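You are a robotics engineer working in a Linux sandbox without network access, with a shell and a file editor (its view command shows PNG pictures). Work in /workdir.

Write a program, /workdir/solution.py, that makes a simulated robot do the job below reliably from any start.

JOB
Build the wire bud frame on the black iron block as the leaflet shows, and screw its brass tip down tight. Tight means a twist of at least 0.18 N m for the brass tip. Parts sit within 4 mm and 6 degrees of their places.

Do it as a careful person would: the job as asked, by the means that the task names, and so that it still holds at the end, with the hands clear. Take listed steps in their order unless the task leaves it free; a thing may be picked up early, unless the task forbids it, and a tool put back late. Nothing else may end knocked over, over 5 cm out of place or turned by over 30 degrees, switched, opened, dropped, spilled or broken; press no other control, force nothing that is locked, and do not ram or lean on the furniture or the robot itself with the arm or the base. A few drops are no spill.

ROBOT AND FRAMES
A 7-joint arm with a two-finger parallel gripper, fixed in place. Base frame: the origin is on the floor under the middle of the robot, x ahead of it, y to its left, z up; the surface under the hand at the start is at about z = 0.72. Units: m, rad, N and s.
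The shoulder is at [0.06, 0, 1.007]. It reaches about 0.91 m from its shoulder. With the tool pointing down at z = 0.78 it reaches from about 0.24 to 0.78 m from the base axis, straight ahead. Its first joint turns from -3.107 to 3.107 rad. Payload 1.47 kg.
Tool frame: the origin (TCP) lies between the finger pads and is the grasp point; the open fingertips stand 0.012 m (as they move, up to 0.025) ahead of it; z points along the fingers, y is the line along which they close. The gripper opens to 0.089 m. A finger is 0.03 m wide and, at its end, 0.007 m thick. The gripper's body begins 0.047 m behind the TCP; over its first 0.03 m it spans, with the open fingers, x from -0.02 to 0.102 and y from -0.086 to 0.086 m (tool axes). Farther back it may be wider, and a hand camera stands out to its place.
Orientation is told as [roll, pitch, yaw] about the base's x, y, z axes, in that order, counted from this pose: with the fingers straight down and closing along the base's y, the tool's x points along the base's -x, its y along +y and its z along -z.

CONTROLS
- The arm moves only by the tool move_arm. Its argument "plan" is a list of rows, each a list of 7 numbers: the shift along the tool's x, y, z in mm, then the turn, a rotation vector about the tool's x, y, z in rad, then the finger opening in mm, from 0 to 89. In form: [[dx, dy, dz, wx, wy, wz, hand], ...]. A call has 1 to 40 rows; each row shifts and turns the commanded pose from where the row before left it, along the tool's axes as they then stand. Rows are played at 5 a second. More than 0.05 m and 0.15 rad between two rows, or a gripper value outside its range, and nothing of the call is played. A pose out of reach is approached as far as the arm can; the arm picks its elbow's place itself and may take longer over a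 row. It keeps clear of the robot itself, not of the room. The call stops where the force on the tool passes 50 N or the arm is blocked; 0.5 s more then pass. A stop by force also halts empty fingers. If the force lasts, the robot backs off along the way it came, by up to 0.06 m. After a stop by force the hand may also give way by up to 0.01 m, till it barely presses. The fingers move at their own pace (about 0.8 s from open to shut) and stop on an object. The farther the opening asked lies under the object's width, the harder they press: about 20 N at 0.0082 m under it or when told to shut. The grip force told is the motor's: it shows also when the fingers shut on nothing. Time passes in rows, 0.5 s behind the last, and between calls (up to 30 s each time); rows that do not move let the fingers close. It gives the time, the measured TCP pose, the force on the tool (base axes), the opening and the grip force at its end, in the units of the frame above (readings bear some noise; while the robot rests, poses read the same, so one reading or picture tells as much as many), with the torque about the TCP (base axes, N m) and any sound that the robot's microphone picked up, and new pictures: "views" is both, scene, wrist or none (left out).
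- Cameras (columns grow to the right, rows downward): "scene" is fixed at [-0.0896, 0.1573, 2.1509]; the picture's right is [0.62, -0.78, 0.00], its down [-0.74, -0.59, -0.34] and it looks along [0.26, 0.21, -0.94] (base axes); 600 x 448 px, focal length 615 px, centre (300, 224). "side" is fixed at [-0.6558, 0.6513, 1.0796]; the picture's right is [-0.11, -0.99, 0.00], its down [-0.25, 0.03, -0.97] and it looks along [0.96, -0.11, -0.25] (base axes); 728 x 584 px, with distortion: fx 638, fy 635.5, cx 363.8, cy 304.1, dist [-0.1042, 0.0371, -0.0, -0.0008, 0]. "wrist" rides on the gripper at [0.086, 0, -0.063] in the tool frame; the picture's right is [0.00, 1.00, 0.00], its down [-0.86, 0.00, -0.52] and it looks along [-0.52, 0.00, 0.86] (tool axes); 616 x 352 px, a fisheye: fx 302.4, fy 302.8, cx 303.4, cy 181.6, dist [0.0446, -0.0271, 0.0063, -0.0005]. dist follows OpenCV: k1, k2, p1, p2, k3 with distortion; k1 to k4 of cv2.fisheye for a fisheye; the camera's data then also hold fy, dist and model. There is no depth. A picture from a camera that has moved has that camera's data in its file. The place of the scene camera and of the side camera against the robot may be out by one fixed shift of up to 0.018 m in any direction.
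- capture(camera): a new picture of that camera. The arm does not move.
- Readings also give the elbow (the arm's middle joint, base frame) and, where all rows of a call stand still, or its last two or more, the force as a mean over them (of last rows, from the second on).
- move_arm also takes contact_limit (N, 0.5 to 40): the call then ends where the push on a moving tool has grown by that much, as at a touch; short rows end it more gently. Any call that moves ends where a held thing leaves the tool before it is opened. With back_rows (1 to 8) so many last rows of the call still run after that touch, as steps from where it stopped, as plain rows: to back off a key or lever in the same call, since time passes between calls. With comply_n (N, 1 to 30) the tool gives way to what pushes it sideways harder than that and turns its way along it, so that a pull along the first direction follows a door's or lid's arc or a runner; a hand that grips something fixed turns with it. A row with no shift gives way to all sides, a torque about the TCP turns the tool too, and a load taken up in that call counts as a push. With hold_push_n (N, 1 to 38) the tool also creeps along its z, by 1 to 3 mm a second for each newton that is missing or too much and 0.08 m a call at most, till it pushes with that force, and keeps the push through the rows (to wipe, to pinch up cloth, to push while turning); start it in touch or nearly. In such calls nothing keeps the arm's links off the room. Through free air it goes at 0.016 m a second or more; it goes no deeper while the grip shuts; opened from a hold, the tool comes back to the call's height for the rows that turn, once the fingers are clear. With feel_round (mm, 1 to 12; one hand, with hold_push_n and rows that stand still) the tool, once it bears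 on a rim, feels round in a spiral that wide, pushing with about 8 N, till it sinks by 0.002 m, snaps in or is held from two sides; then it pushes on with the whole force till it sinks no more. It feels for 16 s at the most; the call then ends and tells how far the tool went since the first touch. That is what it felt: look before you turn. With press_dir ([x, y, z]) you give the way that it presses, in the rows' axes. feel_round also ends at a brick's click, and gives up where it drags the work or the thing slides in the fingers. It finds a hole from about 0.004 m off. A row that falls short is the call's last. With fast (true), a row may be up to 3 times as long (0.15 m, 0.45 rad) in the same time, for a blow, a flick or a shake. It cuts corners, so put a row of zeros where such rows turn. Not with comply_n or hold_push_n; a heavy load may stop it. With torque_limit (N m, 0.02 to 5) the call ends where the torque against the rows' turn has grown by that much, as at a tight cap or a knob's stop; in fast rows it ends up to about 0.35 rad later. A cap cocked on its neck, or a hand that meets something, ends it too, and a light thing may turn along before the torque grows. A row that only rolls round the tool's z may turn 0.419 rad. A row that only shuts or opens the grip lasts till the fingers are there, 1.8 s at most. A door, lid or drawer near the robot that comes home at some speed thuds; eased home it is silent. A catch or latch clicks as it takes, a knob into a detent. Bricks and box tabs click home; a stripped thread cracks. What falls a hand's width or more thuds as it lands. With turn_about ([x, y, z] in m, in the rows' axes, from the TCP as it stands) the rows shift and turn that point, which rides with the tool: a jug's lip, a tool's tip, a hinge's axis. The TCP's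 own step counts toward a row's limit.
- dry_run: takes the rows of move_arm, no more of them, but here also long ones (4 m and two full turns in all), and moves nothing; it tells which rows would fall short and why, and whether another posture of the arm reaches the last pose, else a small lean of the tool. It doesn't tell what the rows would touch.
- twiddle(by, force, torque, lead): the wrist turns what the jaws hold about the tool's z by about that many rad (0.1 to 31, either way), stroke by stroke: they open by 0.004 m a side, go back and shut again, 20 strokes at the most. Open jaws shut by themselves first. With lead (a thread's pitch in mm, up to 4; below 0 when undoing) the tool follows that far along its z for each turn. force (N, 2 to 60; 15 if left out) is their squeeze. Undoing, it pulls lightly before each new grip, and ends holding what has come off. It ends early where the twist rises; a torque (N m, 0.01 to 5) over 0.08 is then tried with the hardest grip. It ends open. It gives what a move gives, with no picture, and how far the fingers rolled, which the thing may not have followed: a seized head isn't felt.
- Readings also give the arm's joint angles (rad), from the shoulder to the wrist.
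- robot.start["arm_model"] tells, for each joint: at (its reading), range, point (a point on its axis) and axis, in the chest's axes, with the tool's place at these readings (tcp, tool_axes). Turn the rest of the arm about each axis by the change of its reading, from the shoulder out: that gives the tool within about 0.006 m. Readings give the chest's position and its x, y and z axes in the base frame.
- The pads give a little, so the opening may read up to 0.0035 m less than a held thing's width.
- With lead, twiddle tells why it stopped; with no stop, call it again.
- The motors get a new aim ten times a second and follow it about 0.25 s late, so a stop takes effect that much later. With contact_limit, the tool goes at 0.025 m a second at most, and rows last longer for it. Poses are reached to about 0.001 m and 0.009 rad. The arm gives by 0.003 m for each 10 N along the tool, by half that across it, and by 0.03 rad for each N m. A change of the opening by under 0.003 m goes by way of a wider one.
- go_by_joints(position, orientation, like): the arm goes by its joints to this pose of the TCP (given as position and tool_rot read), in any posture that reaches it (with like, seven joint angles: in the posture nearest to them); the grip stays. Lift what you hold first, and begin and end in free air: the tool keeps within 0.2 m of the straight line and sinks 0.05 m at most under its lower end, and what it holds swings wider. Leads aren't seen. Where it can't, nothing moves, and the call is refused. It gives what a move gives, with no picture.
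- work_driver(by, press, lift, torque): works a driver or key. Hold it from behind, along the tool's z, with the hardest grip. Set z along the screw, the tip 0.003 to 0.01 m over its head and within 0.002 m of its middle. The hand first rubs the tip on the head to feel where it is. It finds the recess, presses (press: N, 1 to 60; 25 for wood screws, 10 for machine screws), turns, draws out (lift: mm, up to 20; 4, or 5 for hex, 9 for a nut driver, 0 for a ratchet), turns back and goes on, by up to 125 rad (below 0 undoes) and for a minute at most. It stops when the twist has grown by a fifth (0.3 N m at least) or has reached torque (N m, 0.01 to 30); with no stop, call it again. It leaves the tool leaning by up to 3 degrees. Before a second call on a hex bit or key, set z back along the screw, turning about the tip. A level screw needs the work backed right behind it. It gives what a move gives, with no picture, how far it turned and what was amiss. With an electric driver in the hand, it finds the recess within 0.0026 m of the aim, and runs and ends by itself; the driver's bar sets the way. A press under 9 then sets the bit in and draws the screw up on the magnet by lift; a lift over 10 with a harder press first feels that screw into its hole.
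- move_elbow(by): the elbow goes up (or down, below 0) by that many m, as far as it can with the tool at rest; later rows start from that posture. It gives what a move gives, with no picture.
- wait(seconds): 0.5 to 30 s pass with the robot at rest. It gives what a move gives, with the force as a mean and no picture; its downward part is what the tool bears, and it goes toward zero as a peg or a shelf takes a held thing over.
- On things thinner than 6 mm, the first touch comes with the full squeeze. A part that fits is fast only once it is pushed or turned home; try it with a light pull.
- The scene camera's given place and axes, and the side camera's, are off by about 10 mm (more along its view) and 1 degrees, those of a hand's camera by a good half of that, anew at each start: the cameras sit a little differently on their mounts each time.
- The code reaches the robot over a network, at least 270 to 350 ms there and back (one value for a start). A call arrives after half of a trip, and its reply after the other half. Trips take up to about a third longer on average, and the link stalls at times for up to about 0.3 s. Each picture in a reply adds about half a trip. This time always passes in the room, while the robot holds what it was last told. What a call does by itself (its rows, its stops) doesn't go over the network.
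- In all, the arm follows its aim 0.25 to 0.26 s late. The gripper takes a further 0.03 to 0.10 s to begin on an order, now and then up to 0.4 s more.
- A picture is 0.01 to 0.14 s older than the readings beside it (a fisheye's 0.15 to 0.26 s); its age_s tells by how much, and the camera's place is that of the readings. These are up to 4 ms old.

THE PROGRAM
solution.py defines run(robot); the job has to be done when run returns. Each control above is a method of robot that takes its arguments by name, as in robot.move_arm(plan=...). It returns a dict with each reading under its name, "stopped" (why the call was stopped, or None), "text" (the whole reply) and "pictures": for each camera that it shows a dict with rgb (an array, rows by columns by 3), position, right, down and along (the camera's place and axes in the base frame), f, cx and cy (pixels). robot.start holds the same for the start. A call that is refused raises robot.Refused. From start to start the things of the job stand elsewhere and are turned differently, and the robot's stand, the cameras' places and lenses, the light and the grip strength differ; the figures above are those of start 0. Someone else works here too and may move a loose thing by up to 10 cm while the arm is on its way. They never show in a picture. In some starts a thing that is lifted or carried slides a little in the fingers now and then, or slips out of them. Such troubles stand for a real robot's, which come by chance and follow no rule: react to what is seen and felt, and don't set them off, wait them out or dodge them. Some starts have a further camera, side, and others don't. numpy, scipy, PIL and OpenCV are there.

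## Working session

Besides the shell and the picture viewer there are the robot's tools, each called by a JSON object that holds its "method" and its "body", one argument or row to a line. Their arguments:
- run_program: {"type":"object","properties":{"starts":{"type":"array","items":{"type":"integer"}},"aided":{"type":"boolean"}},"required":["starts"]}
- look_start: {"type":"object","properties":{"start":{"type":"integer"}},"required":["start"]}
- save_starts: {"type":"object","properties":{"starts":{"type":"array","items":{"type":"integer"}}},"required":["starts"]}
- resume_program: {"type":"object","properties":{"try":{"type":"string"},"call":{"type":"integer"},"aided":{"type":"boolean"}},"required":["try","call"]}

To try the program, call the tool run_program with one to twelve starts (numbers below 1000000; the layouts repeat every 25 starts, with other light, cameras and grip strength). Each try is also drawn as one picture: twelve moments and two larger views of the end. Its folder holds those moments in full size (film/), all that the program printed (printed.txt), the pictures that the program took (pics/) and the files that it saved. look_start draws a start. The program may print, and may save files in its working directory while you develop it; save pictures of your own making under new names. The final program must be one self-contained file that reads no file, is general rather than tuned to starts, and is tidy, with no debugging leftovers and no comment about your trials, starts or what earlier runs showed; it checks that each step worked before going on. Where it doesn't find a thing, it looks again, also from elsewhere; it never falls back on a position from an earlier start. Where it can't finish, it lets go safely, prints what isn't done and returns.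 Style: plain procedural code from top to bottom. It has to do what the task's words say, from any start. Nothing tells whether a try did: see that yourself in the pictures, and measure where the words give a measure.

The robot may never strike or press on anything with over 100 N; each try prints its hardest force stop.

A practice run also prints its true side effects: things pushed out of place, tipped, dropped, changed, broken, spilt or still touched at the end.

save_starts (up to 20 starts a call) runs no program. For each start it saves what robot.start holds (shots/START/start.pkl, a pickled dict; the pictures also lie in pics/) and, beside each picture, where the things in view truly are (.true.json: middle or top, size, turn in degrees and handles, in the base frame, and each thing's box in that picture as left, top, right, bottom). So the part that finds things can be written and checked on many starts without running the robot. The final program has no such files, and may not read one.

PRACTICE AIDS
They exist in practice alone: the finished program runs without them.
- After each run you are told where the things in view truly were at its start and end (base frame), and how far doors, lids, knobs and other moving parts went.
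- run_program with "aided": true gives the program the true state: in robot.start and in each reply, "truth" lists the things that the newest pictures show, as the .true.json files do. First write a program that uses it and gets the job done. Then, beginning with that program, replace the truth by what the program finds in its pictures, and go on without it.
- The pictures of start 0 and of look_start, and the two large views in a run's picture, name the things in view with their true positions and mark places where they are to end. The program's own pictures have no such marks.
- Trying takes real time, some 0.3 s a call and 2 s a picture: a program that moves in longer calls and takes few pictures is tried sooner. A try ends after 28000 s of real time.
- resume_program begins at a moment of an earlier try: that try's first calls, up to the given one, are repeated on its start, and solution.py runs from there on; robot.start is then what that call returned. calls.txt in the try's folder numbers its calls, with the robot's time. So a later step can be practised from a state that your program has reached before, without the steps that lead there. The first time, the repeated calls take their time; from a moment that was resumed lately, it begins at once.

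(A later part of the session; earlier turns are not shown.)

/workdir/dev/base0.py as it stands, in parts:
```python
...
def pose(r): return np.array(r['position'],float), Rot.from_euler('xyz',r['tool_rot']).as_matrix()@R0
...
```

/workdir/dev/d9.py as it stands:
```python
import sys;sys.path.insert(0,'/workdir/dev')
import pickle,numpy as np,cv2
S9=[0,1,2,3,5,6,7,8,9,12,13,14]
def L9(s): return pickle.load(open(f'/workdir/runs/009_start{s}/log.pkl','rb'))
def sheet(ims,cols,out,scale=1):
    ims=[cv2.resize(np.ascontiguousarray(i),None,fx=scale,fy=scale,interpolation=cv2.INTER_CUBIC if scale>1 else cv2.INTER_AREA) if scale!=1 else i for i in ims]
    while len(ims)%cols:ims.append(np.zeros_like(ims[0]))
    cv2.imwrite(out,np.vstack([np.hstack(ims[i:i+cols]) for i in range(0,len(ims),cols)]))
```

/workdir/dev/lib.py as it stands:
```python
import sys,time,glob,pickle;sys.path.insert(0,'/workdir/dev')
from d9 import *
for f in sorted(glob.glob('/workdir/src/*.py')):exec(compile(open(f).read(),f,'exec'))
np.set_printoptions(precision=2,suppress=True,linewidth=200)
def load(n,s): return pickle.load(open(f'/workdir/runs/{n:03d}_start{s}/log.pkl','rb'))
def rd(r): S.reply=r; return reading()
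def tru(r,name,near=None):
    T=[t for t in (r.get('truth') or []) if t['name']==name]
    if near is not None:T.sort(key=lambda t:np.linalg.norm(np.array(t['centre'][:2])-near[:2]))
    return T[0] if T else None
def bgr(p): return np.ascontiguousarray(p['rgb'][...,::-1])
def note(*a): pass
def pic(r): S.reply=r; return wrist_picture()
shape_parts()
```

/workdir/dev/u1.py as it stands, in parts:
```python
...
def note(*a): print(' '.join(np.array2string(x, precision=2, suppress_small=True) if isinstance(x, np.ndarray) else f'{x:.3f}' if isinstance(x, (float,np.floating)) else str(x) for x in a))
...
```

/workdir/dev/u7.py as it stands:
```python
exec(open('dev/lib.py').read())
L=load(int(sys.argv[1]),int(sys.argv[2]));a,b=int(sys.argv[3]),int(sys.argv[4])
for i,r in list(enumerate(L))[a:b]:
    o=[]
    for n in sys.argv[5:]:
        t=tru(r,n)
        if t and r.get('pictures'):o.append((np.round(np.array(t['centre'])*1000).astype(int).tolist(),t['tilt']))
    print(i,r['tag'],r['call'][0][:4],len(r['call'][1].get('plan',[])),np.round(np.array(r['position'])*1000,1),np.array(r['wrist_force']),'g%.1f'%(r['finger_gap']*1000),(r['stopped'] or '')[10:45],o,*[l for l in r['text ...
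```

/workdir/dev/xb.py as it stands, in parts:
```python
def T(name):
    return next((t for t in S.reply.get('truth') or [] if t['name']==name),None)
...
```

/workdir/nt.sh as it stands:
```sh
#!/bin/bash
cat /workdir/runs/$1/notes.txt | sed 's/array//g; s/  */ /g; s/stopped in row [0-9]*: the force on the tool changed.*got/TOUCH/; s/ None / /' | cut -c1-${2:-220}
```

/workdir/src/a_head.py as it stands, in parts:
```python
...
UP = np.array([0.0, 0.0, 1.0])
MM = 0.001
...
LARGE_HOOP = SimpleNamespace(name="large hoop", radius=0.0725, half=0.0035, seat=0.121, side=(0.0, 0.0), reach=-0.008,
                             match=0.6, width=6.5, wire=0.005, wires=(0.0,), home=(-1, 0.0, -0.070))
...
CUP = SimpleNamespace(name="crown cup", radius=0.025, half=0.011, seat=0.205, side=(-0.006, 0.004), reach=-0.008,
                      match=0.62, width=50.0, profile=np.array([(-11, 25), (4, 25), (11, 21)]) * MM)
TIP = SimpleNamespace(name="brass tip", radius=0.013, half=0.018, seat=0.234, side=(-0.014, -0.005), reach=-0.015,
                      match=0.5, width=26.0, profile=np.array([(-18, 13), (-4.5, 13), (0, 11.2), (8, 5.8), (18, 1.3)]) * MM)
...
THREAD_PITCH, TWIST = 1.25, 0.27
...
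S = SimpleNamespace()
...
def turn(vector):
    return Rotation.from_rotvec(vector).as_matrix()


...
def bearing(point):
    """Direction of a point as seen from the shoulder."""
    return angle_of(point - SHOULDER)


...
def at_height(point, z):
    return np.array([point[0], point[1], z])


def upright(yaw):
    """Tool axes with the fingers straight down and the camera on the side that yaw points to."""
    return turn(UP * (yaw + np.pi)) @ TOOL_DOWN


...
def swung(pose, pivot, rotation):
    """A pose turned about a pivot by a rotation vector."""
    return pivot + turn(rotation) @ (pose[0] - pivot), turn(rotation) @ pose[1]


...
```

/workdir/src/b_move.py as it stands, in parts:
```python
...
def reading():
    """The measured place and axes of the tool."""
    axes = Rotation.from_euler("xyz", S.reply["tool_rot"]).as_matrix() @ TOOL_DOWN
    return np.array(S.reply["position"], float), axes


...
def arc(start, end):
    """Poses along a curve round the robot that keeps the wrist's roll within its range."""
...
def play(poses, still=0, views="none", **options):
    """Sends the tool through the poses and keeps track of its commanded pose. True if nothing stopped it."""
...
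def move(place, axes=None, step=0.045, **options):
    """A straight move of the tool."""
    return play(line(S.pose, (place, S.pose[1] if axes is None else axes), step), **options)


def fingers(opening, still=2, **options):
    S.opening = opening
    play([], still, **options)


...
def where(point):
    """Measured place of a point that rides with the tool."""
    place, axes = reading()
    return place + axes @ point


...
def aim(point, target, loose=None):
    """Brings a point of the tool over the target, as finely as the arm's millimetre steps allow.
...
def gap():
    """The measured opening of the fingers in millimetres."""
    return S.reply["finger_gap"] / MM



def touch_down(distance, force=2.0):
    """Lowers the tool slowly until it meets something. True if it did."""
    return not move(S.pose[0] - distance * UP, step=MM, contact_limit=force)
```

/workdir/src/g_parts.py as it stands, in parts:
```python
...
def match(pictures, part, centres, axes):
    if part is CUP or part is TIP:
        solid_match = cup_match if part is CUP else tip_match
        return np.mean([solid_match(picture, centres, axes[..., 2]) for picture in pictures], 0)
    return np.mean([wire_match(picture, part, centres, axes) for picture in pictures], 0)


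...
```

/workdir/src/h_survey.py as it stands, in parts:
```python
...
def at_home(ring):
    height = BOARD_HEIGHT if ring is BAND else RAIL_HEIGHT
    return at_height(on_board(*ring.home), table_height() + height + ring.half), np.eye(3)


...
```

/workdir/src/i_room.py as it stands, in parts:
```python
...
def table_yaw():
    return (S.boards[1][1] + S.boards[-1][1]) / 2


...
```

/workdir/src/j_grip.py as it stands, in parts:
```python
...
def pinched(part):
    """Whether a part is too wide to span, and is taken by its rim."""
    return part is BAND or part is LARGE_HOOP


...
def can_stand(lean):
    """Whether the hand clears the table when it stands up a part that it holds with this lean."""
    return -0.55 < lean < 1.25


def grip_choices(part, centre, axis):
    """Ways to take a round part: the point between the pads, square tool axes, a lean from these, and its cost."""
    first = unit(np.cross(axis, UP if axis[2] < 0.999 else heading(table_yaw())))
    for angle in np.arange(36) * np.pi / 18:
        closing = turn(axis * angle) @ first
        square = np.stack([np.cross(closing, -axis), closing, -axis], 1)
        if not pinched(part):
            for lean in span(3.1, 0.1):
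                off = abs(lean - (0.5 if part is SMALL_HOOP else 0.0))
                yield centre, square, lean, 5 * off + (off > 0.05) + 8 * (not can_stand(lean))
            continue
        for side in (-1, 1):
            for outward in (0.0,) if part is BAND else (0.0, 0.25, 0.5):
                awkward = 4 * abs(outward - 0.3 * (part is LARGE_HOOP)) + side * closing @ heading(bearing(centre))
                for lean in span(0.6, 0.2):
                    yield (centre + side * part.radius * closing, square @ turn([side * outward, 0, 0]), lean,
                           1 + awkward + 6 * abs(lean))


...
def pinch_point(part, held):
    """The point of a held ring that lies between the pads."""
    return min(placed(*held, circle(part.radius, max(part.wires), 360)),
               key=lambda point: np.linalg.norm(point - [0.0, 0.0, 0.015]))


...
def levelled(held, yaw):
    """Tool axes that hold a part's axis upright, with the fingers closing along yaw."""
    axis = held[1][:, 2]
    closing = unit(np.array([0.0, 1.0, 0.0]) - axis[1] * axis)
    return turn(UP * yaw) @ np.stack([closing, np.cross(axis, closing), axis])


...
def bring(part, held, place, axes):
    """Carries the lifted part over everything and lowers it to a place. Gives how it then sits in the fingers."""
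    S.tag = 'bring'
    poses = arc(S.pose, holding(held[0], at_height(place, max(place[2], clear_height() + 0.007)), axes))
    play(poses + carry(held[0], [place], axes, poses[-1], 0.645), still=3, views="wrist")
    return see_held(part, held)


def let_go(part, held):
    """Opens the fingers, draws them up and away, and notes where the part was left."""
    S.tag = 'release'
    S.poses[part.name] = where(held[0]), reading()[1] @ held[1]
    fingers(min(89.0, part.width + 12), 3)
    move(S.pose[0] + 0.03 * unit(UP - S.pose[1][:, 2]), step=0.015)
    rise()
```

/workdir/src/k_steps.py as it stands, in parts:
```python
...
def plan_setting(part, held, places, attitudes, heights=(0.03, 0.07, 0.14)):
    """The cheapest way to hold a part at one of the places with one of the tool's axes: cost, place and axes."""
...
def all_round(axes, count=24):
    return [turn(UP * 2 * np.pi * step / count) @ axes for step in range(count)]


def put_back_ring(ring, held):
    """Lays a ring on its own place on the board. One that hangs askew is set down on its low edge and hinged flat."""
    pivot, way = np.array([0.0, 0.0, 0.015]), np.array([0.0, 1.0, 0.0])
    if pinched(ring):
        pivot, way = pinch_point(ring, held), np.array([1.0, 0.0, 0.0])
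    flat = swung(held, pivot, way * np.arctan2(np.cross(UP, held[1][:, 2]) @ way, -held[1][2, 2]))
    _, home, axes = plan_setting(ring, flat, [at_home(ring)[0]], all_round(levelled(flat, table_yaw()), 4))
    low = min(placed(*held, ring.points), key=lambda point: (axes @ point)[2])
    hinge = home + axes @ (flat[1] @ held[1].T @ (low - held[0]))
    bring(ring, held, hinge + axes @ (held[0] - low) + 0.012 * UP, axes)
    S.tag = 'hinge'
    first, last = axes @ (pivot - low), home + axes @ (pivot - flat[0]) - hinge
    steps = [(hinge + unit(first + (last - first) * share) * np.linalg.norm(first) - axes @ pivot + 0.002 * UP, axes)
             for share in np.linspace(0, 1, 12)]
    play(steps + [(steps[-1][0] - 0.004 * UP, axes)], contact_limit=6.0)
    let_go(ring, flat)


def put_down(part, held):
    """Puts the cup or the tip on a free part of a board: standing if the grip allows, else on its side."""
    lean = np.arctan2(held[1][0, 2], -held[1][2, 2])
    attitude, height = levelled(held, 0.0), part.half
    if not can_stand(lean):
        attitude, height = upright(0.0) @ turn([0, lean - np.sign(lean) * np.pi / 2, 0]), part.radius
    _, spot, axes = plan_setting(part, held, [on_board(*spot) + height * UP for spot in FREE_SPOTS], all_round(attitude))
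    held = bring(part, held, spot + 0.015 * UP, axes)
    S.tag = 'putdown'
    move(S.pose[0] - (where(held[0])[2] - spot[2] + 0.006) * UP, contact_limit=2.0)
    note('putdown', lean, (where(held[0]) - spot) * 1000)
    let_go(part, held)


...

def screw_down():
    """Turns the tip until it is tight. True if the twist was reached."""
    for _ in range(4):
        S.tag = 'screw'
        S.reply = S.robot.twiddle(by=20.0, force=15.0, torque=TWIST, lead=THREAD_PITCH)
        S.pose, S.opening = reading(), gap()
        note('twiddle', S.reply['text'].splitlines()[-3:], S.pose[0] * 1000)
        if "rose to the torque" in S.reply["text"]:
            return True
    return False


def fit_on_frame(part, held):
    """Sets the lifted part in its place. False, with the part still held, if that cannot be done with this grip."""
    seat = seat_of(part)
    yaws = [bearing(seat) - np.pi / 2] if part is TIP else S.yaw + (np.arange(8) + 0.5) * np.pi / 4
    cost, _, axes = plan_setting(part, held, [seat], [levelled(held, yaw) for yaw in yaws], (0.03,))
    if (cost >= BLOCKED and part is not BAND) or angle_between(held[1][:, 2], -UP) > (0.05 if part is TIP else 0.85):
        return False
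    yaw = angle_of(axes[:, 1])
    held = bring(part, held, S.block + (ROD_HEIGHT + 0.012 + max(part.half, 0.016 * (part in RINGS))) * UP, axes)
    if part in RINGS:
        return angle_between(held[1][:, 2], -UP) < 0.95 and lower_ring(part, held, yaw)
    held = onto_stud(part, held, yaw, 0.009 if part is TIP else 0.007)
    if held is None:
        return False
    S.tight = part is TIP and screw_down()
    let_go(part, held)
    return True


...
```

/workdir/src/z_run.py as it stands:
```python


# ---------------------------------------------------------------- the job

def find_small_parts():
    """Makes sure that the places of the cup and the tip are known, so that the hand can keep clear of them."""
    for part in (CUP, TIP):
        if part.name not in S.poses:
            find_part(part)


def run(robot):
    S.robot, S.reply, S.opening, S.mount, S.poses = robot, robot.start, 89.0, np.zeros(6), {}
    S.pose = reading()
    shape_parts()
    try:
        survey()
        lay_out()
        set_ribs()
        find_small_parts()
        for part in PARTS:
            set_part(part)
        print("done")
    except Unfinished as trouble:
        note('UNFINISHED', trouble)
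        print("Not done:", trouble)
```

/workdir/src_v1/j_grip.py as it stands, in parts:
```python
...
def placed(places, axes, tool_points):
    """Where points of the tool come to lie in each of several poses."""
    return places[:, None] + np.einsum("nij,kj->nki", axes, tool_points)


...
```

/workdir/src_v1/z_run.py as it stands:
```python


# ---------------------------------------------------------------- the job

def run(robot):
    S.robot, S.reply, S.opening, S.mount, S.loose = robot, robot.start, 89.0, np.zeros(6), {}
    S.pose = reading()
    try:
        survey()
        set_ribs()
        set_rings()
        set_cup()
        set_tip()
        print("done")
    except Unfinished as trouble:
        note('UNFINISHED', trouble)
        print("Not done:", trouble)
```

```bash
cd /workdir && python3 - <<'E'
s=open('src/j_grip.py').read()
s=s.replace("5 * off + (off > 0.05) + 8 * (not can_stand(lean))","5 * off + (off > 0.05) * (6 if part is TIP else 1) + 8 * (not can_stand(lean))")
s=s.replace("(0.0, 0.25, 0.5):","(0.0, 0.1):").replace("4 * abs(outward - 0.3 * (part is LARGE_HOOP))","8 * (0.1 - outward)")
open('src/j_grip.py','w').write(s)
s=open('src/k_steps.py').read()
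a=s.index("def put_back_ring");b=s.index("def put_down")
s=s[:a]+'''def put_back_ring(ring, held):
    """Lays a ring on its own place on the board. One that hangs askew is set down on its low edge and hinged flat."""
    pivot, way = np.array([0.0, 0.0, 0.015]), np.array([0.0, 1.0, 0.0])
    if pinched(ring):
        pivot, way = pinch_point(ring, held), np.array([1.0, 0.0, 0.0])
    droop = np.arctan2(np.cross(UP, held[1][:, 2]) @ way, -held[1][2, 2])
    flat = swung(held, pivot, way * droop)
    _, home, axes = plan_setting(ring, flat, [at_home(ring)[0]], all_round(levelled(flat, table_yaw()), 4))
    low = max(placed(*held, ring.points), key=lambda point: point[2])
    hinge = home + axes @ turn(way * droop) @ (low - held[0])
    slope = np.clip(droop, -0.7, 0.7)
    first = axes @ turn(way * (droop - slope))
    bring(ring, held, hinge + first @ (held[0] - low) + 0.02 * UP, first)
    S.tag = 'hinge'
    touch_down(0.04)
    note('hinge', droop, (where(low) - hinge) * 1000)
    start = where(pivot)
    steps = []
    for share in np.linspace(0, 1, 10):
        grip, _ = swung((start, axes), hinge, axes @ way * slope * share)
        tool = axes @ turn(way * (droop - slope) * (1 - share))
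        steps.append((grip - tool @ pivot + 0.001 * UP, tool))
    play(steps, contact_limit=15.0)
    note('hinged', S.reply['stopped'], (where(flat[0]) - home) * 1000)
    let_go(ring, flat)


'''+s[b:]
a=s.index("def screw_down");b=s.index("def fit_on_frame")
s=s[:a]+'''def start_thread():
    """Turns the tip on the stud by most of a turn, under a light push. True if it then resists a pull."""
    S.tag = 'start'
    play([swung(S.pose, S.block, -0.14 * step * UP) for step in range(1, 33)], hold_push_n=4.0)
    S.pose = low = reading()
    if abs(gap() - TIP.width) > 3.3:
        raise Lost
    caught = not move(low[0] + 0.006 * UP, step=MM, contact_limit=4.0)
    note('start', low[0] * 1000, caught, (reading()[0] - low[0]) * 1000)
    if caught:
        move(low[0] + 0.5 * MM * UP)
    return caught


def screw_down():
    """Takes the started tip squarely and turns it until it is tight."""
    fingers(TIP.width + 14)
    play(arc(S.pose, (at_height(S.block, S.pose[0][2]), upright(bearing(S.block)))), still=2)
    aim(np.zeros(3), S.block)
    for _ in range(4):
        S.tag = 'screw'
        S.reply = S.robot.twiddle(by=20.0, force=15.0, torque=TWIST, lead=THREAD_PITCH)
        S.pose, S.opening = reading(), gap()
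        note('twiddle', S.reply['text'].splitlines()[-3:], S.pose[0] * 1000)
        S.tight = "rose to the torque" in S.reply["text"]
        if S.tight or "on nothing" in S.reply["text"]:
            return


'''+s[b:]
s=s.replace("[bearing(seat) - np.pi / 2] if part is TIP","[bearing(seat) - np.pi / 2 + 2.2] if part is TIP")
s=s.replace('''    if held is None:
        return False
    S.tight = part is TIP and screw_down()
''','''    if held is None or (part is TIP and not start_thread()):
        return False
    if part is TIP:
        screw_down()
''')
open('src/k_steps.py','w').write(s)
E
./mk.sh src/z_run.py
```

```text
(no output)
```

{"method": "run_program", "body": {
  "starts": [2,5,11,13,14,18,21,8],
  "aided": true
}}

```text
start 2: the program ran to its end; ended at 770 s after 248 calls; force stops 0; side effects: none; picture: runs/023_start2/film.png
truly, at the start (base frame, m): iron block middle [0.661, -0.025, 0.848], turned -83.0 degrees; wire rib middle [0.625, 0.106, 0.846], turned 0.0 degrees; wire rib middle [0.625, 0.148, 0.846], turned 0.0 degrees; wire rib middle [0.625, 0.19, 0.846], turned 0.0 degrees; wire rib middle [0.625, 0.232, 0.846], turned 0.0 degrees; wire rib middle [0.615, -0.155, 0.846], turned 2.0 degrees; wire rib middle [0.617, -0.197, 0.846], turned 2.0 degrees; wire rib middle [0.618, -0.239, 0.846], turned 2.0 degrees; wire rib middle [0.62, -0.281, 0.846], turned 2.0 degrees; woven wire band middle [0.633, 0.349, 0.74], turned -90.0 degrees; large twisted hoop middle [0.632, -0.397, 0.744], turned -88.0 degrees; small twisted hoop middle [0.633, 0.349, 0.744], turned -90.0 degrees; crown cup middle [0.524, -0.596, 0.731], turned 3.0 degrees; brass tip middle [0.581, -0.525, 0.742], turned 103.0 degrees;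 parts board middle [0.629, -0.317, 0.733], turned -88.0 degrees
truly, at the end (base frame, m): iron block middle [0.661, -0.025, 0.848], turned -83.0 degrees; wire rib middle [0.716, -0.018, 0.843], turned 7.0 degrees; wire rib middle [0.694, 0.019, 0.843], turned 52.0 degrees; wire rib middle [0.658, 0.031, 0.843], turned 97.0 degrees; wire rib middle [0.619, 0.011, 0.843], turned 142.0 degrees; wire rib middle [0.704, -0.059, 0.843], turned -38.0 degrees; wire rib middle [0.67, -0.079, 0.843], turned -83.0 degrees; wire rib middle [0.625, -0.067, 0.843], turned -128.0 degrees; wire rib middle [0.607, -0.033, 0.843], turned -173.0 degrees; woven wire band middle [0.66, -0.022, 0.813], turned -98.0 degrees; large twisted hoop middle [0.663, -0.026, 0.871], turned -94.0 degrees; small twisted hoop middle [0.664, -0.025, 0.916], turned -14.0 degrees; crown cup middle [0.661, -0.024, 0.955], turned 1.0 degrees; brass tip middle [0.581, -0.525, 0.742], turned 103.0 degrees; leaflet middle [0.9, 0.0, 0.853], turned -86.0 degrees; long piece of binding wire middle [0.759, 0.095, 0.721]
truly, parts that move: straight wire end turns from 0 (shut) to 178 (open) degrees: -0 at the start, -0 to -0 on the way, -0 at the end; straight wire end tip turns from 0 (shut) to 178 (open) degrees: -0 at the start, -0 to -0 on the way, -0 at the end; short hooked wire end middle turns from 0 (shut) to 178 (open) degrees: 0 at the start, 0 to 0 on the way, 0 at the end
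Not done: the crown cup could not be gripped

start 5: the program ran to its end; ended at 275 s after 101 calls; force stops 0; side effects: none; picture: runs/023_start5/film.png
truly, at the start (base frame, m): iron block middle [0.632, 0.023, 0.848], turned -1.0 degrees; wire rib middle [0.668, 0.157, 0.846], turned 3.0 degrees; wire rib middle [0.665, 0.199, 0.846], turned 3.0 degrees; wire rib middle [0.663, 0.241, 0.846], turned 3.0 degrees; wire rib middle [0.66, 0.283, 0.846], turned 3.0 degrees; wire rib middle [0.665, -0.115, 0.846], turned 1.0 degrees; wire rib middle [0.666, -0.157, 0.846], turned 1.0 degrees; wire rib middle [0.666, -0.199, 0.846], turned 1.0 degrees; wire rib middle [0.667, -0.241, 0.846], turned 1.0 degrees; woven wire band middle [0.661, 0.401, 0.74], turned -87.0 degrees; large twisted hoop middle [0.676, -0.358, 0.744], turned -89.0 degrees; small twisted hoop middle [0.661, 0.401, 0.744], turned -87.0 degrees; crown cup middle [0.769, -0.118, 0.74], turned 49.0 degrees; brass tip middle [0.59, -0.134, 0.747], turned 97.0 degrees; parts board middle [0.675, -0.278, 0.733], turned -89.0 degrees
truly, at the end (base frame, m): iron block middle [0.632, 0.023, 0.848], turned -1.0 degrees; wire rib middle [0.672, 0.062, 0.843], turned 44.0 degrees; wire rib middle [0.633, 0.079, 0.843], turned 89.0 degrees; wire rib middle [0.594, 0.063, 0.843], turned 134.0 degrees; wire rib middle [0.577, 0.024, 0.843], turned 179.0 degrees; wire rib middle [0.687, 0.022, 0.843], turned -1.0 degrees; wire rib middle [0.67, -0.016, 0.843], turned -46.0 degrees; wire rib middle [0.63, -0.034, 0.843], turned -92.0 degrees; wire rib middle [0.676, -0.133, 0.764], turned 25.0 degrees; woven wire band middle [0.661, 0.401, 0.74], turned -87.0 degrees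; large twisted hoop middle [0.676, -0.358, 0.744], turned -89.0 degrees; small twisted hoop middle [0.661, 0.401, 0.744], turned -87.0 degrees; crown cup middle [0.769, -0.118, 0.74], turned 49.0 degrees; brass tip middle [0.59, -0.134, 0.747], turned 97.0 degrees; parts board middle [0.675, -0.278, 0.733], turned -89.0 degrees; wire S-hook middle [0.86, -0.26, 0.722], turned 25.0 degrees
Not done: a rib has fallen

start 11: the program ran to its end; ended at 1181 s after 394 calls; force stops 0; side effects: none; picture: runs/023_start11/film.png
truly, at the start (base frame, m): iron block middle [0.395, 0.419, 0.848], turned -38.0 degrees; wire rib middle [0.293, 0.514, 0.846], turned 45.0 degrees; wire rib middle [0.264, 0.544, 0.846], turned 45.0 degrees; wire rib middle [0.234, 0.574, 0.846], turned 45.0 degrees; wire rib middle [0.204, 0.603, 0.846], turned 45.0 degrees; wire rib middle [0.487, 0.321, 0.846], turned 45.0 degrees; wire rib middle [0.517, 0.291, 0.846], turned 45.0 degrees; wire rib middle [0.546, 0.261, 0.846], turned 45.0 degrees; wire rib middle [0.576, 0.231, 0.846], turned 45.0 degrees; woven wire band middle [0.127, 0.692, 0.74], turned -45.0 degrees; large twisted hoop middle [0.664, 0.155, 0.744], turned -45.0 degrees; small twisted hoop middle [0.127, 0.692, 0.744], turned -45.0 degrees; crown cup middle [0.721, 0.013, 0.731], turned 58.0 degrees; brass tip middle [0.66, 0.351, 0.738], turned -93.0 degrees; long piece of binding wire middle [0.399, 0.603, 0.721]; parts board middle [0.19, 0.629, 0.733], turned -45.0 degrees
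truly, at the end (base frame, m): iron block middle [0.395, 0.419, 0.848], turned -38.0 degrees; wire rib middle [0.427, 0.464, 0.843], turned 52.0 degrees; wire rib middle [0.389, 0.475, 0.843], turned 97.0 degrees; wire rib middle [0.351, 0.453, 0.843], turned 142.0 degrees; wire rib middle [0.34, 0.415, 0.843], turned -173.0 degrees; wire rib middle [0.45, 0.426, 0.843], turned 7.0 degrees; wire rib middle [0.438, 0.386, 0.843], turned -38.0 degrees; wire rib middle [0.399, 0.365, 0.843], turned -83.0 degrees; wire rib middle [0.36, 0.377, 0.843], turned -128.0 degrees; woven wire band middle [0.394, 0.42, 0.813], turned -59.0 degrees; large twisted hoop middle [0.394, 0.419, 0.871], turned -51.0 degrees; small twisted hoop middle [0.394, 0.419, 0.916], turned -40.0 degrees; crown cup middle [0.395, 0.42, 0.955], turned 53.0 degrees; brass tip middle [0.661, 0.163, 0.747], turned 30.0 degrees; parts board middle [0.607, 0.211, 0.733], turned -45.0 degrees; wire S-hook middle [0.771, 0.29, 0.722], turned 120.0 degrees
truly, parts that move: straight wire end tip turns from 0 (shut) to 178 (open) degrees: -0 at the start, -0 to -0 on the way, -0 at the end
Not done: the brass tip is not in its place

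start 13: the program ran to its end; ended at 282 s after 147 calls; force stops 0; side effects: bud side is still touched; picture: runs/023_start13/film.png
truly, at the start (base frame, m): iron block middle [0.698, -0.005, 0.848], turned -90.0 degrees; wire rib middle [0.649, 0.165, 0.846], turned 0.0 degrees; wire rib middle [0.649, 0.207, 0.846], turned 0.0 degrees; wire rib middle [0.649, 0.249, 0.846], turned 0.0 degrees; wire rib middle [0.649, 0.291, 0.846], turned 0.0 degrees; wire rib middle [0.671, -0.118, 0.846], turned 0.0 degrees; wire rib middle [0.671, -0.16, 0.846], turned 0.0 degrees; wire rib middle [0.671, -0.202, 0.846], turned 0.0 degrees; wire rib middle [0.671, -0.244, 0.846], turned 0.0 degrees; woven wire band middle [0.658, 0.409, 0.74], turned -90.0 degrees; large twisted hoop middle [0.679, -0.36, 0.744], turned -90.0 degrees; small twisted hoop middle [0.658, 0.409, 0.744], turned -90.0 degrees; crown cup middle [0.772, -0.214, 0.74], turned 102.0 degrees; brass tip middle [0.564, -0.352, 0.738], turned 146.0 degrees; parts board middle [0.679, -0.28, 0.733], turned -90.0 degrees; wire S-hook middle [0.86, -0.26, 0.722], turned 25.0 degrees
truly, at the end (base frame, m): iron block middle [0.694, -0.007, 0.848], turned -89.0 degrees; wire rib middle [0.749, -0.008, 0.843], turned 1.0 degrees; wire rib middle [0.736, 0.028, 0.872], turned 46.0 degrees; wire rib middle [0.649, 0.249, 0.846], turned 0.0 degrees; wire rib middle [0.649, 0.291, 0.846], turned 0.0 degrees; wire rib middle [0.733, -0.046, 0.843], turned -44.0 degrees; wire rib middle [0.671, -0.159, 0.846], turned 0.0 degrees; wire rib middle [0.671, -0.201, 0.846], turned 0.0 degrees; wire rib middle [0.671, -0.243, 0.846], turned 0.0 degrees; woven wire band middle [0.658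, 0.409, 0.74], turned -90.0 degrees; large twisted hoop middle [0.679, -0.36, 0.744], turned -90.0 degrees; small twisted hoop middle [0.658, 0.409, 0.744], turned -90.0 degrees; crown cup middle [0.772, -0.214, 0.74], turned 102.0 degrees; brass tip middle [0.564, -0.352, 0.738], turned 146.0 degrees; leaflet middle [0.937, 0.05, 0.853], turned -89.0 degrees; long piece of binding wire middle [0.809, 0.145, 0.721]
Not done: a rib does not go into its slot

start 14: the program ran to its end; ended at 925 s after 267 calls; force stops 0; side effects: none; picture: runs/023_start14/film.png
truly, at the start (base frame, m): iron block middle [0.53, -0.089, 0.848], turned -17.0 degrees; wire rib middle [0.518, 0.062, 0.846], turned 0.0 degrees; wire rib middle [0.517, 0.104, 0.846], turned 0.0 degrees; wire rib middle [0.517, 0.146, 0.846], turned 0.0 degrees; wire rib middle [0.517, 0.188, 0.846], turned 0.0 degrees; wire rib middle [0.52, -0.219, 0.846], turned -1.0 degrees; wire rib middle [0.519, -0.261, 0.846], turned -1.0 degrees; wire rib middle [0.519, -0.303, 0.846], turned -1.0 degrees; wire rib middle [0.518, -0.345, 0.846], turned -1.0 degrees; woven wire band middle [0.525, 0.306, 0.74], turned -90.0 degrees; large twisted hoop middle [0.525, -0.462, 0.744], turned -91.0 degrees; small twisted hoop middle [0.525, 0.306, 0.744], turned -90.0 degrees; crown cup middle [0.462, -0.632, 0.731], turned 21.0 degrees; brass tip middle [0.603, -0.667, 0.738], turned -93.0 degrees; parts board middle [0.526, -0.382, 0.733], turned -91.0 degrees
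truly, at the end (base frame, m): iron block middle [0.53, -0.089, 0.848], turned -17.0 degrees; wire rib middle [0.579, -0.063, 0.843], turned 28.0 degrees; wire rib middle [0.546, -0.036, 0.843], turned 73.0 degrees; wire rib middle [0.506, -0.039, 0.843], turned 118.0 degrees; wire rib middle [0.477, -0.075, 0.843], turned 163.0 degrees; wire rib middle [0.583, -0.106, 0.843], turned -17.0 degrees; wire rib middle [0.558, -0.137, 0.843], turned -62.0 degrees; wire rib middle [0.516, -0.142, 0.843], turned -106.0 degrees; wire rib middle [0.483, -0.117, 0.843], turned -152.0 degrees; woven wire band middle [0.528, -0.089, 0.813], turned -109.0 degrees; large twisted hoop middle [0.529, -0.089, 0.871], turned -66.0 degrees; small twisted hoop middle [0.531, -0.09, 0.916], turned -145.0 degrees; crown cup middle [0.53, -0.088, 0.955], turned 16.0 degrees; brass tip middle [0.53, -0.089, 0.984], turned -3.0 degrees; leaflet middle [0.785, -0.004, 0.853], turned -96.0 degrees
done

start 18: the program ran to its end; ended at 877 s after 229 calls; force stops 0; side effects: none; picture: runs/023_start18/film.png
truly, at the start (base frame, m): iron block middle [0.34, 0.49, 0.848], turned -51.0 degrees; wire rib middle [0.207, 0.592, 0.846], turned 43.0 degrees; wire rib middle [0.178, 0.623, 0.846], turned 43.0 degrees; wire rib middle [0.149, 0.653, 0.846], turned 43.0 degrees; wire rib middle [0.121, 0.684, 0.846], turned 43.0 degrees; wire rib middle [0.416, 0.391, 0.846], turned 45.0 degrees; wire rib middle [0.446, 0.362, 0.846], turned 45.0 degrees; wire rib middle [0.476, 0.332, 0.846], turned 45.0 degrees; wire rib middle [0.505, 0.302, 0.846], turned 45.0 degrees; woven wire band middle [0.046, 0.775, 0.74], turned -47.0 degrees; large twisted hoop middle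 [0.593, 0.225, 0.744], turned -45.0 degrees; small twisted hoop middle [0.046, 0.775, 0.744], turned -47.0 degrees; crown cup middle [0.724, 0.135, 0.731], turned -128.0 degrees; brass tip middle [0.443, 0.187, 0.738], turned -176.0 degrees
truly, at the end (base frame, m): iron block middle [0.34, 0.49, 0.848], turned -51.0 degrees; wire rib middle [0.346, 0.544, 0.843], turned 84.0 degrees; wire rib middle [0.306, 0.532, 0.843], turned 129.0 degrees; wire rib middle [0.286, 0.498, 0.843], turned 174.0 degrees; wire rib middle [0.299, 0.453, 0.843], turned -140.0 degrees; wire rib middle [0.383, 0.525, 0.843], turned 39.0 degrees; wire rib middle [0.395, 0.484, 0.843], turned -6.0 degrees; wire rib middle [0.377, 0.449, 0.843], turned -51.0 degrees; wire rib middle [0.335, 0.435, 0.843], turned -96.0 degrees; woven wire band middle [0.339, 0.488, 0.813], turned -82.0 degrees; large twisted hoop middle [0.34, 0.488, 0.871], turned -18.0 degrees; small twisted hoop middle [0.341, 0.487, 0.916], turned -54.0 degrees; crown cup middle [0.341, 0.49, 0.955], turned -128.0 degrees; brass tip middle [0.34, 0.49, 0.984], turned -36.0 degrees; leaflet middle [0.452, 0.734, 0.853], turned -45.0 degrees
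truly, parts that move: raised wire end tip turns from 0 (shut) to 178 (open) degrees: -0 at the start, -0 to -0 on the way, -0 at the end
done

start 21: the program ran to its end; ended at 858 s after 228 calls; force stops 0; side effects: none; picture: runs/023_start21/film.png
truly, at the start (base frame, m): iron block middle [0.562, -0.07, 0.848], turned -90.0 degrees; wire rib middle [0.521, 0.056, 0.846], turned 0.0 degrees; wire rib middle [0.521, 0.098, 0.846], turned 0.0 degrees; wire rib middle [0.521, 0.14, 0.846], turned 0.0 degrees; wire rib middle [0.521, 0.182, 0.846], turned 0.0 degrees; wire rib middle [0.518, -0.226, 0.846], turned 1.0 degrees; wire rib middle [0.519, -0.268, 0.846], turned 1.0 degrees; wire rib middle [0.519, -0.31, 0.846], turned 1.0 degrees; wire rib middle [0.52, -0.352, 0.846], turned 1.0 degrees; woven wire band middle [0.529, 0.3, 0.74], turned -90.0 degrees; large twisted hoop middle [0.529, -0.468, 0.744], turned -89.0 degrees; small twisted hoop middle [0.529, 0.3, 0.744], turned -90.0 degrees; crown cup middle [0.425, -0.188, 0.736], turned -133.0 degrees; brass tip middle [0.395, -0.465, 0.738], turned -174.0 degrees
truly, at the end (base frame, m): iron block middle [0.562, -0.07, 0.848], turned -90.0 degrees; wire rib middle [0.617, -0.07, 0.843], turned 0.0 degrees; wire rib middle [0.6, -0.031, 0.843], turned 45.0 degrees; wire rib middle [0.561, -0.015, 0.843], turned 90.0 degrees; wire rib middle [0.525, -0.029, 0.843], turned 135.0 degrees; wire rib middle [0.6, -0.109, 0.843], turned -45.0 degrees; wire rib middle [0.562, -0.125, 0.843], turned -90.0 degrees; wire rib middle [0.523, -0.109, 0.843], turned -135.0 degrees; wire rib middle [0.507, -0.07, 0.843], turned 180.0 degrees; woven wire band middle [0.561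, -0.069, 0.813], turned -92.0 degrees; large twisted hoop middle [0.559, -0.071, 0.871], turned -56.0 degrees; small twisted hoop middle [0.562, -0.07, 0.916], turned -129.0 degrees; crown cup middle [0.562, -0.069, 0.955], turned -101.0 degrees; brass tip middle [0.562, -0.07, 0.984], turned 98.0 degrees; leaflet middle [0.782, -0.05, 0.853], turned -90.0 degrees
done

start 8: the program ran to its end; ended at 1174 s after 338 calls; force stops 0; side effects: none; picture: runs/023_start8/film.png
truly, at the start (base frame, m): iron block middle [0.561, 0.388, 0.848], turned -47.0 degrees; wire rib middle [0.419, 0.432, 0.846], turned 42.0 degrees; wire rib middle [0.391, 0.463, 0.846], turned 42.0 degrees; wire rib middle [0.363, 0.494, 0.846], turned 42.0 degrees; wire rib middle [0.335, 0.525, 0.846], turned 42.0 degrees; wire rib middle [0.628, 0.25, 0.846], turned 45.0 degrees; wire rib middle [0.658, 0.22, 0.846], turned 45.0 degrees; wire rib middle [0.688, 0.191, 0.846], turned 45.0 degrees; wire rib middle [0.717, 0.161, 0.846], turned 45.0 degrees; woven wire band middle [0.261, 0.618, 0.74], turned -48.0 degrees; large twisted hoop middle [0.805, 0.084, 0.744], turned -45.0 degrees; small twisted hoop middle [0.261, 0.618, 0.744], turned -48.0 degrees; crown cup middle [0.539, 0.215, 0.736], turned 118.0 degrees; brass tip middle [0.882, -0.057, 0.738], turned 109.0 degrees; parts board middle [0.322, 0.551, 0.733], turned -48.0 degrees
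truly, at the end (base frame, m): iron block middle [0.561, 0.388, 0.848], turned -48.0 degrees; wire rib middle [0.602, 0.425, 0.843], turned 43.0 degrees; wire rib middle [0.564, 0.443, 0.843], turned 87.0 degrees; wire rib middle [0.524, 0.428, 0.843], turned 132.0 degrees; wire rib middle [0.506, 0.393, 0.843], turned 178.0 degrees; wire rib middle [0.616, 0.387, 0.843], turned -2.0 degrees; wire rib middle [0.6, 0.349, 0.843], turned -48.0 degrees; wire rib middle [0.56, 0.333, 0.843], turned -92.0 degrees; wire rib middle [0.52, 0.352, 0.843], turned -137.0 degrees; woven wire band middle [0.56, 0.389, 0.813], turned -61.0 degrees; large twisted hoop middle [0.561, 0.39, 0.871], turned -14.0 degrees; small twisted hoop middle [0.558, 0.388, 0.916], turned -41.0 degrees; crown cup middle [0.562, 0.388, 0.955], turned 118.0 degrees; brass tip middle [0.561, 0.388, 0.984], turned 144.0 degrees; leaflet middle [0.713, 0.588, 0.853], turned -44.0 degrees
truly, parts that move: straight wire end turns from 0 (shut) to 178 (open) degrees: -0 at the start, -0 to -0 on the way, -0 at the end; straight wire end tip turns from 0 (shut) to 178 (open) degrees: -0 at the start, -0 to -0 on the way, -0 at the end
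done
```

```bash
cd /workdir && ./nt.sh 023_start2 150 | grep -v refit | grep -A14 -m1 'stud crown' ; echo; ./nt.sh 023_start11 130 | grep -E 'stud|start|LOST|onframe' | tail -32; echo; ./nt.sh 023_start13 130 | grep -B3 -A8 -m1 'depth -[0-9][0-9]'; for s in 8 14 18 21; do ./nt.sh 023_start$s 130 | grep -E 'start|LOST|hinge|putdown'; done
```

```text
[212|643] stud crown cup 0 0 [-0.53 0.33] 955.365 49.600
[217|656] onframe crown cup 0.653 [0.8 2.57 6.4 ] 6.313
[219|665] onframe crown cup 0.669 [0.22 0.56 4.61] 10.192
[219|665] plan crown cup cost 0.597 0.235 gap [196.06] lean 0.000 0.178 roll -0.829
[221|670] hover crown cup 0.697 [661.38 -24.24 959.92] [-0.07 0.21 0.98]
[221|670] plan crown cup cost 0.516 0.235 gap [195.56] lean 0.000 0.222 roll -0.705
[222|674] hover crown cup 0.165 [661.38 -24.27 959.94] [-0.07 0.21 0.98]
[224|685] onframe crown cup 0.627 [1.46 2.61 6.64] 6.477
[224|685] plan crown cup cost 0.561 0.235 gap [200.87] lean 0.000 0.113 roll -0.761
[226|690] hover crown cup 0.625 [661.41 -23.85 960.68] [-0. 0.23 0.97]
[226|690] plan crown cup cost 0.518 0.235 gap [194.98] lean 0.000 0.228 roll -0.644
[227|694] hover crown cup 0.163 [661.85 -24.48 960.67] [0. 0.26 0.97]
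[230|706] onframe crown cup 0.631 [1. 1.7 5.57] 6.693
[230|706] plan crown cup cost 0.577 0.235 gap [198.88] lean 0.000 0.117 roll -0.839
[232|710] hover crown cup 0.643 [661.6 -24.58 960.22] [0.01 0.23 0.97]

[138|407] onframe woven band 0.584 [-0.35 0.6 0.43] 0.238
[158|472] onframe large hoop 0.708 [-1.5 -2.02 -1.11] 1.066
[175|527] onframe small hoop 0.696 [-0.49 -1.08 1.2 ] 1.415
[189|571] stud crown cup 0 0 [-0.29 0.39] 971.788 49.900
[195|578] stud crown cup 0 1.400 [ 1.71 -1.21] 971.688 49.900
[200|585] stud crown cup 0 -1.400 [-0.39 0.99] 971.188 49.900
[204|591] stud crown cup 1.200 0 [-0.79 -0.21] 956.488 49.900
[209|606] onframe crown cup 0.847 [ 0.08 -0.16 -0.35] 2.529
[221|646] stud brass tip 0 0 [-0.03 -0.35] 991.333 25.600
[223|656] start [ 398.7 414.3 1002.9] False [-1.7 1.1 3.9]
[245|718] stud brass tip 0 0 [-1.09 1.35] 988.580 25.200
[247|728] start [ 397.6 406.6 1002.9] False [-0.1 0.3 4.3]
[268|791] stud brass tip 0 0 [-0.02 0.56] 988.300 25.500
[270|800] start [399.2 406.5 999.1] False [-0.8 2.4 4.2]
[296|881] stud brass tip 0 0 [ 0.16 -0.34] 990.962 25.200
[298|891] start [ 399.3 400.7 1004.8] False [ 0.1 -0.2 4.3]
[347|1056] stud brass tip 0 0 [-0.07 -0.33] 994.050 25.900
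[350|1061] stud brass tip 0 1.400 [-1.97 -0.03] 993.250 25.900
[352|1071] start [ 396.8 414.4 1004.4] False [-0.4 0.3 4.7]
[373|1136] stud brass tip 0 0 [-0.41 -0.32] 994.017 25.700
[376|1140] stud brass tip 0 1.400 [-1.61 0.37] 993.918 25.700
[379|1145] stud brass tip 0 -1.400 [ 1.89 -0.22] 993.917 25.700
[383|1151] stud brass tip 1.200 0 [-0.01 1.07] 993.625 25.700
[386|1156] stud brass tip -1.200 0 [-0.29 -0.71] 988.675 25.700
[388|1166] start [ 398.5 409.1 1003.4] False [0. 0.6 4.6]

[37|111] look [ 1.45 -1.34 0. ] 1.106
[40|117] prong [1.74 1.63 0. ] 1.139
[41|124] prong [ 5.09 0.98 -0. ] 1.070
[43|128] probe 0 0 slid 3.348 shift 5.357 miss [-0.97 -0.19] depth -18.977 2.800
[44|129] prong [4.84 0.78 0. ] 1.094
[47|135] probe 0 0 slid 3.096 shift -3.149 miss [ 0.29 -0.05] depth 4.413 2.800
[48|136] prong [4.93 0.9 0. ] 1.144
[51|141] probe -2.500 0 slid 3.183 shift 2.593 miss [0.69 0.26] depth 4.155 2.800
[52|143] prong [7.72 0.55 0. ] 1.080
[54|146] probe 2.500 0 slid 5.976 shift 12.062 miss [-0.31 0.19] depth 3.989 2.800
[55|148] prong [11.12 0.73 -0. ] 1.127
[57|151] probe -5 0 slid 9.376 shift 10.001 miss [ 0.91 -0.18] depth 4.198 2.800
[207|636] putdown 0.501 [-1.49 1.35 3.57]
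[229|714] putdown 0.500 [3.12 3.04 2.34]
[244|760] putdown 0.211 [2.1 0.27 6.1 ]
[259|808] putdown 0.199 [ 0.9 -0.96 0.24]
[274|857] putdown 0.199 [0.27 0.76 1.1 ]
[288|903] putdown 0.191 [-2.1 -3.7 0.39]
[303|951] putdown 0.102 [-4.65 -2.97 0.43]
[327|1023] start [561. 380.6 998.8] True [-0.1 0. 0. ]
[237|689] putdown 0.897 [2.09 3.34 6.06]
[255|749] start [ 527.5 -90.9 1000.8] True [0.1 0. 0. ]
[214|660] start [ 342.4 484.2 1000.1] True [0. 0. 0.]
[216|651] start [562.7 -69.1 999. ] True [0.1 0. 0. ]
```

```bash
cd /workdir && python3 dev/u7.py 23 11 214 228 "brass tip" "crown cup" | cut -c1-190; python3 dev/u7.py 23 11 242 250 "brass tip" | cut -c1-170;  python3 - <<'E'
exec(open('/workdir/dev/lib.py').read())
L=load(23,11);print(L[221]['text'][:700]); print(L[220]['state']['block'])
ims=[bgr(L[i]['pictures']['wrist'])[60:352,160:450] for i in (220,244,267)]
L=load(23,2);ims+=[bgr(L[i]['pictures']['wrist'])[0:292,160:450] for i in (215,216,221)]
sheet(ims,6,'v/a.png')
E
```

```text
214 reach move 1 [658.9 349.5 782.9] [-0.5  0.6 -1. ] g48.6  []
215 reach move 1 [659.  349.  747.7] [-1.4  0.6 -0.2] g48.6  []
216 shut move 3 [658.8 348.9 747.5] [-0.1 -0.7 -0.5] g25.6  [([660, 351, 738], 0), ([395, 420, 955], 0)]
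217 carry move 16 [ 597.   369.5 1033.5] [-0.7  0.6 -0.2] g25.6  [([598, 371, 1024], 1), ([395, 420, 955], 0)]
218 bring move 19 [ 394.4  414.5 1018.1] [-0.1  0.  -1.2] g25.6  [([392, 415, 1009], 0), ([395, 420, 955], 0)]
219 bring move 3 [ 390.2  418.2 1018.1] [ 0.5 -0.1 -0.4] g25.6  []
220 stud move 1 [ 390.6  418.6 1004.1] [-0.2  0.9 -0.8] g25.6  row 1: the force on the tool chang [([387, 419, 995], 5), ([395, 420, 955], 0)]
221 start move 32 [ 398.7  414.3 1002.9] [ 0.7 -2.3  5.7] g25.6  []
222 start move 7 [ 397.   415.4 1006.8] [ 0.8 -0.3  0.1] g25.6  []
223 start move 1 [ 397.7  414.5 1017.4] [ 0.3 -0.3 -1.3] g25.6  []
224 bring move 19 [658.2 164.9 768.2] [ 0.1  0.3 -0.5] g25.6  [([659, 161, 760], 10), ([395, 420, 955], 0)]
225 putdown move 1 [658.7 165.1 757.3] [-0.3  0.  -0.2] g25.6  row 1: the force on the tool chang []
226 release move 3 [658.8 165.  757.3] [ 0.4 -1.   0.4] g37.6  []
227 release move 2 [657.4 165.3 787.5] [-0.6 -0.3 -0.9] g37.6  []
242 stud move 2 [ 383.3  417.7 1018.5] [-0.3  0.6 -0.9] g25.2  []
243 stud move 2 [ 382.7  420.  1018.4] [-0.9  0.1 -0.6] g25.2  []
244 stud move 1 [ 383.3  419.  1003. ] [ 0.5 -0.6  0.2] g25.2  row 1: the force on the tool chang [([383, 419, 995], 1)]
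245 start move 32 [ 397.6  406.6 1002.9] [ 0.  -0.2  2.8] g25.2  []
246 start move 7 [ 397.5  406.9 1007.2] [-0.7  0.5 -0.2] g25.2  []
247 start move 1 [ 397.3  406.8 1017. ] [-0.1  0.3 -0.3] g25.2  []
248 bring move 19 [659.4 160.1 771.8] [-0.9  0.7 -0.3] g25.2  [([659, 160, 763], 1)]
249 putdown move 1 [659.8 160.  755.2] [-0.2  0.1  0. ] g25.2  row 1: the force on the tool chang []
time_s: 653.5
position: [0.3987, 0.4143, 1.0029]
tool_rot: [0.0, 0.009, 1.752]
wrist_force: [0.7, -2.3, 5.7]
ft_torque: [-0.06, 0.06, 0.01]
finger_gap: 0.0256
grasp_force: 19.8
joint angles: [0.927, 0.206, -0.044, 1.682, 0.003, 1.26, 2.272]
elbow: [0.129, 0.0879, 1.2822]
joints allow a turn about the tool's z of: [0.698, -5.411]
chest position: [0.0001, 0.0001, 1.0071]
chest axes: [[1.0, 0.0, 0.0], [0.0, 1.0, 0.0001], [0.0, -0.0001, 1.0]]
[0.39 0.42 0.75]
```

View /workdir/v/a.png

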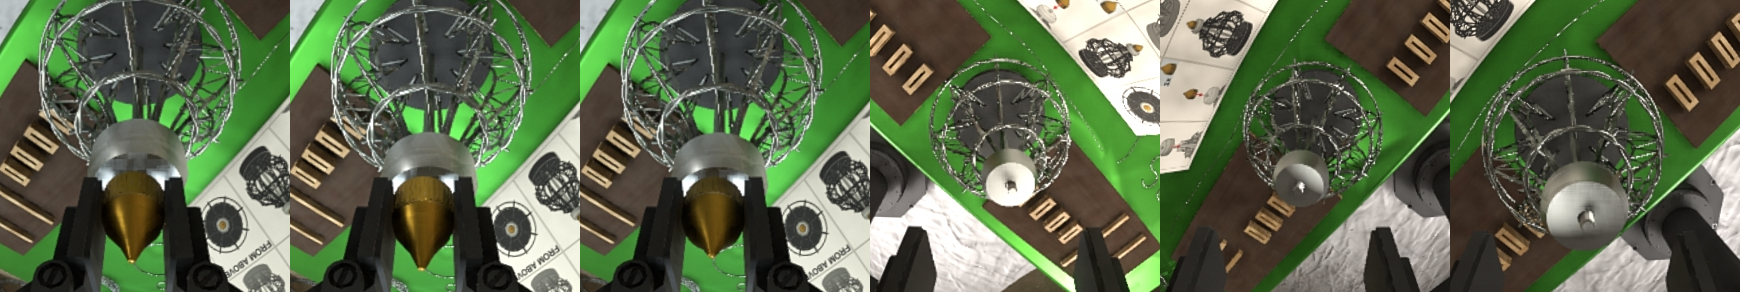

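```bash
cd /workdir && cat > dev/s5.py <<'E'
exec(open('dev/lib.py').read())
import warnings;warnings.simplefilter('ignore')
part,nm=(TIP,'brass tip') if sys.argv[1]=='t' else (CUP,'crown cup')
for d in sorted(glob.glob('runs/019_*')+glob.glob('runs/023_*')):
  L=pickle.load(open(d+'/log.pkl','rb'));o=[]
  for i,r in enumerate(L):
    t=tru(r,nm)
    if not(r.get('pictures') and t and abs(r['finger_gap']*1000-part.width)<2 and t['tilt']<3 and r['tag'] in('shut','carry','bring','stud')):continue
    vars(S).update(r['state']);p=pic(r);pl,ax=rd(r);c=np.array(t['centre'])
    if ax[2,2]>-.99:continue
    loc=ax.T@(c-pl)*[1,0,1];xs=np.arange(-6,6.01,.1)*MM
    cs=pl+(loc+xs[:,None]*[1,0,0])@ax.T
    sc=match([p],part,cs,np.tile(np.eye(3),(len(cs),1,1)));sc=ndimage.gaussian_filter1d(sc,2)
    o.append('%s%+.1f(%.2f)'%(r['tag'][:2],xs[sc.argmax()]*1000,sc.max()))
  if o:print(d[5:],' '.join(o[:14]))
E
python3 dev/s5.py t; python3 dev/s5.py c
```

```text
019_start1 sh+1.2(0.57) ca+0.6(0.64) br+0.6(0.62) st+1.1(0.61) st+1.1(0.64) st+0.6(0.59) st+0.5(0.62) st+0.7(0.63)
019_start14 sh+1.8(0.53) ca+1.8(0.61) br+1.3(0.63) st+2.0(0.57)
019_start6 sh+1.6(0.47) ca-0.5(0.50) br+0.9(0.42) sh-0.3(0.49) br-0.4(0.55) st+0.5(0.53) st-0.5(0.53) st+0.4(0.53) st+0.3(0.50) st-0.0(0.54)
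023_start11 sh-1.7(0.40) ca-0.9(0.65) br-1.6(0.32) sh-0.6(0.63) ca-1.1(0.69) br-2.3(0.27) st-0.8(0.60) br-1.4(0.62) sh-1.1(0.60) ca-1.3(0.69) br-2.9(0.28) sh-1.0(0.61) ca-0.4(0.62) br-3.8(0.33)
023_start14 sh+1.6(0.48) ca+2.2(0.59) br+0.5(0.35) st+1.8(0.59)
023_start18 sh+0.7(0.59) ca+1.2(0.65) br+0.4(0.65) st+0.8(0.64)
023_start21 sh+1.8(0.48) ca+1.6(0.69) br+0.6(0.74) st+1.1(0.69) st+1.1(0.71) st+1.0(0.63)
023_start8 sh-0.2(0.47) ca+0.2(0.69) br-0.4(0.62) sh-0.3(0.52) br+0.2(0.79) st+1.4(0.80) st+0.7(0.79) st+0.4(0.80) st+0.5(0.78) st-0.5(0.77)
019_start1 sh+0.5(0.45) ca+1.1(0.31) br+0.4(0.72) st+0.4(0.61)
019_start6 sh-0.1(0.54) ca+0.5(0.53) br-0.4(0.49) st-1.0(0.58) st-1.5(0.57) st-0.7(0.56)
023_start11 sh-1.0(0.70) ca-1.6(0.62) br-0.2(0.66) st-1.3(0.68) st-1.3(0.70) st-1.6(0.65) st-1.2(0.65) st-0.2(0.65) st-1.4(0.64) st-2.9(0.46)
023_start18 sh+1.0(0.75) ca+1.2(0.55) br+1.7(0.44) st+0.1(0.23)
023_start21 br+1.5(0.66) st+1.3(0.68) st+1.6(0.67) st+1.1(0.58)
023_start8 br-0.3(0.73) st+0.2(0.60)
```

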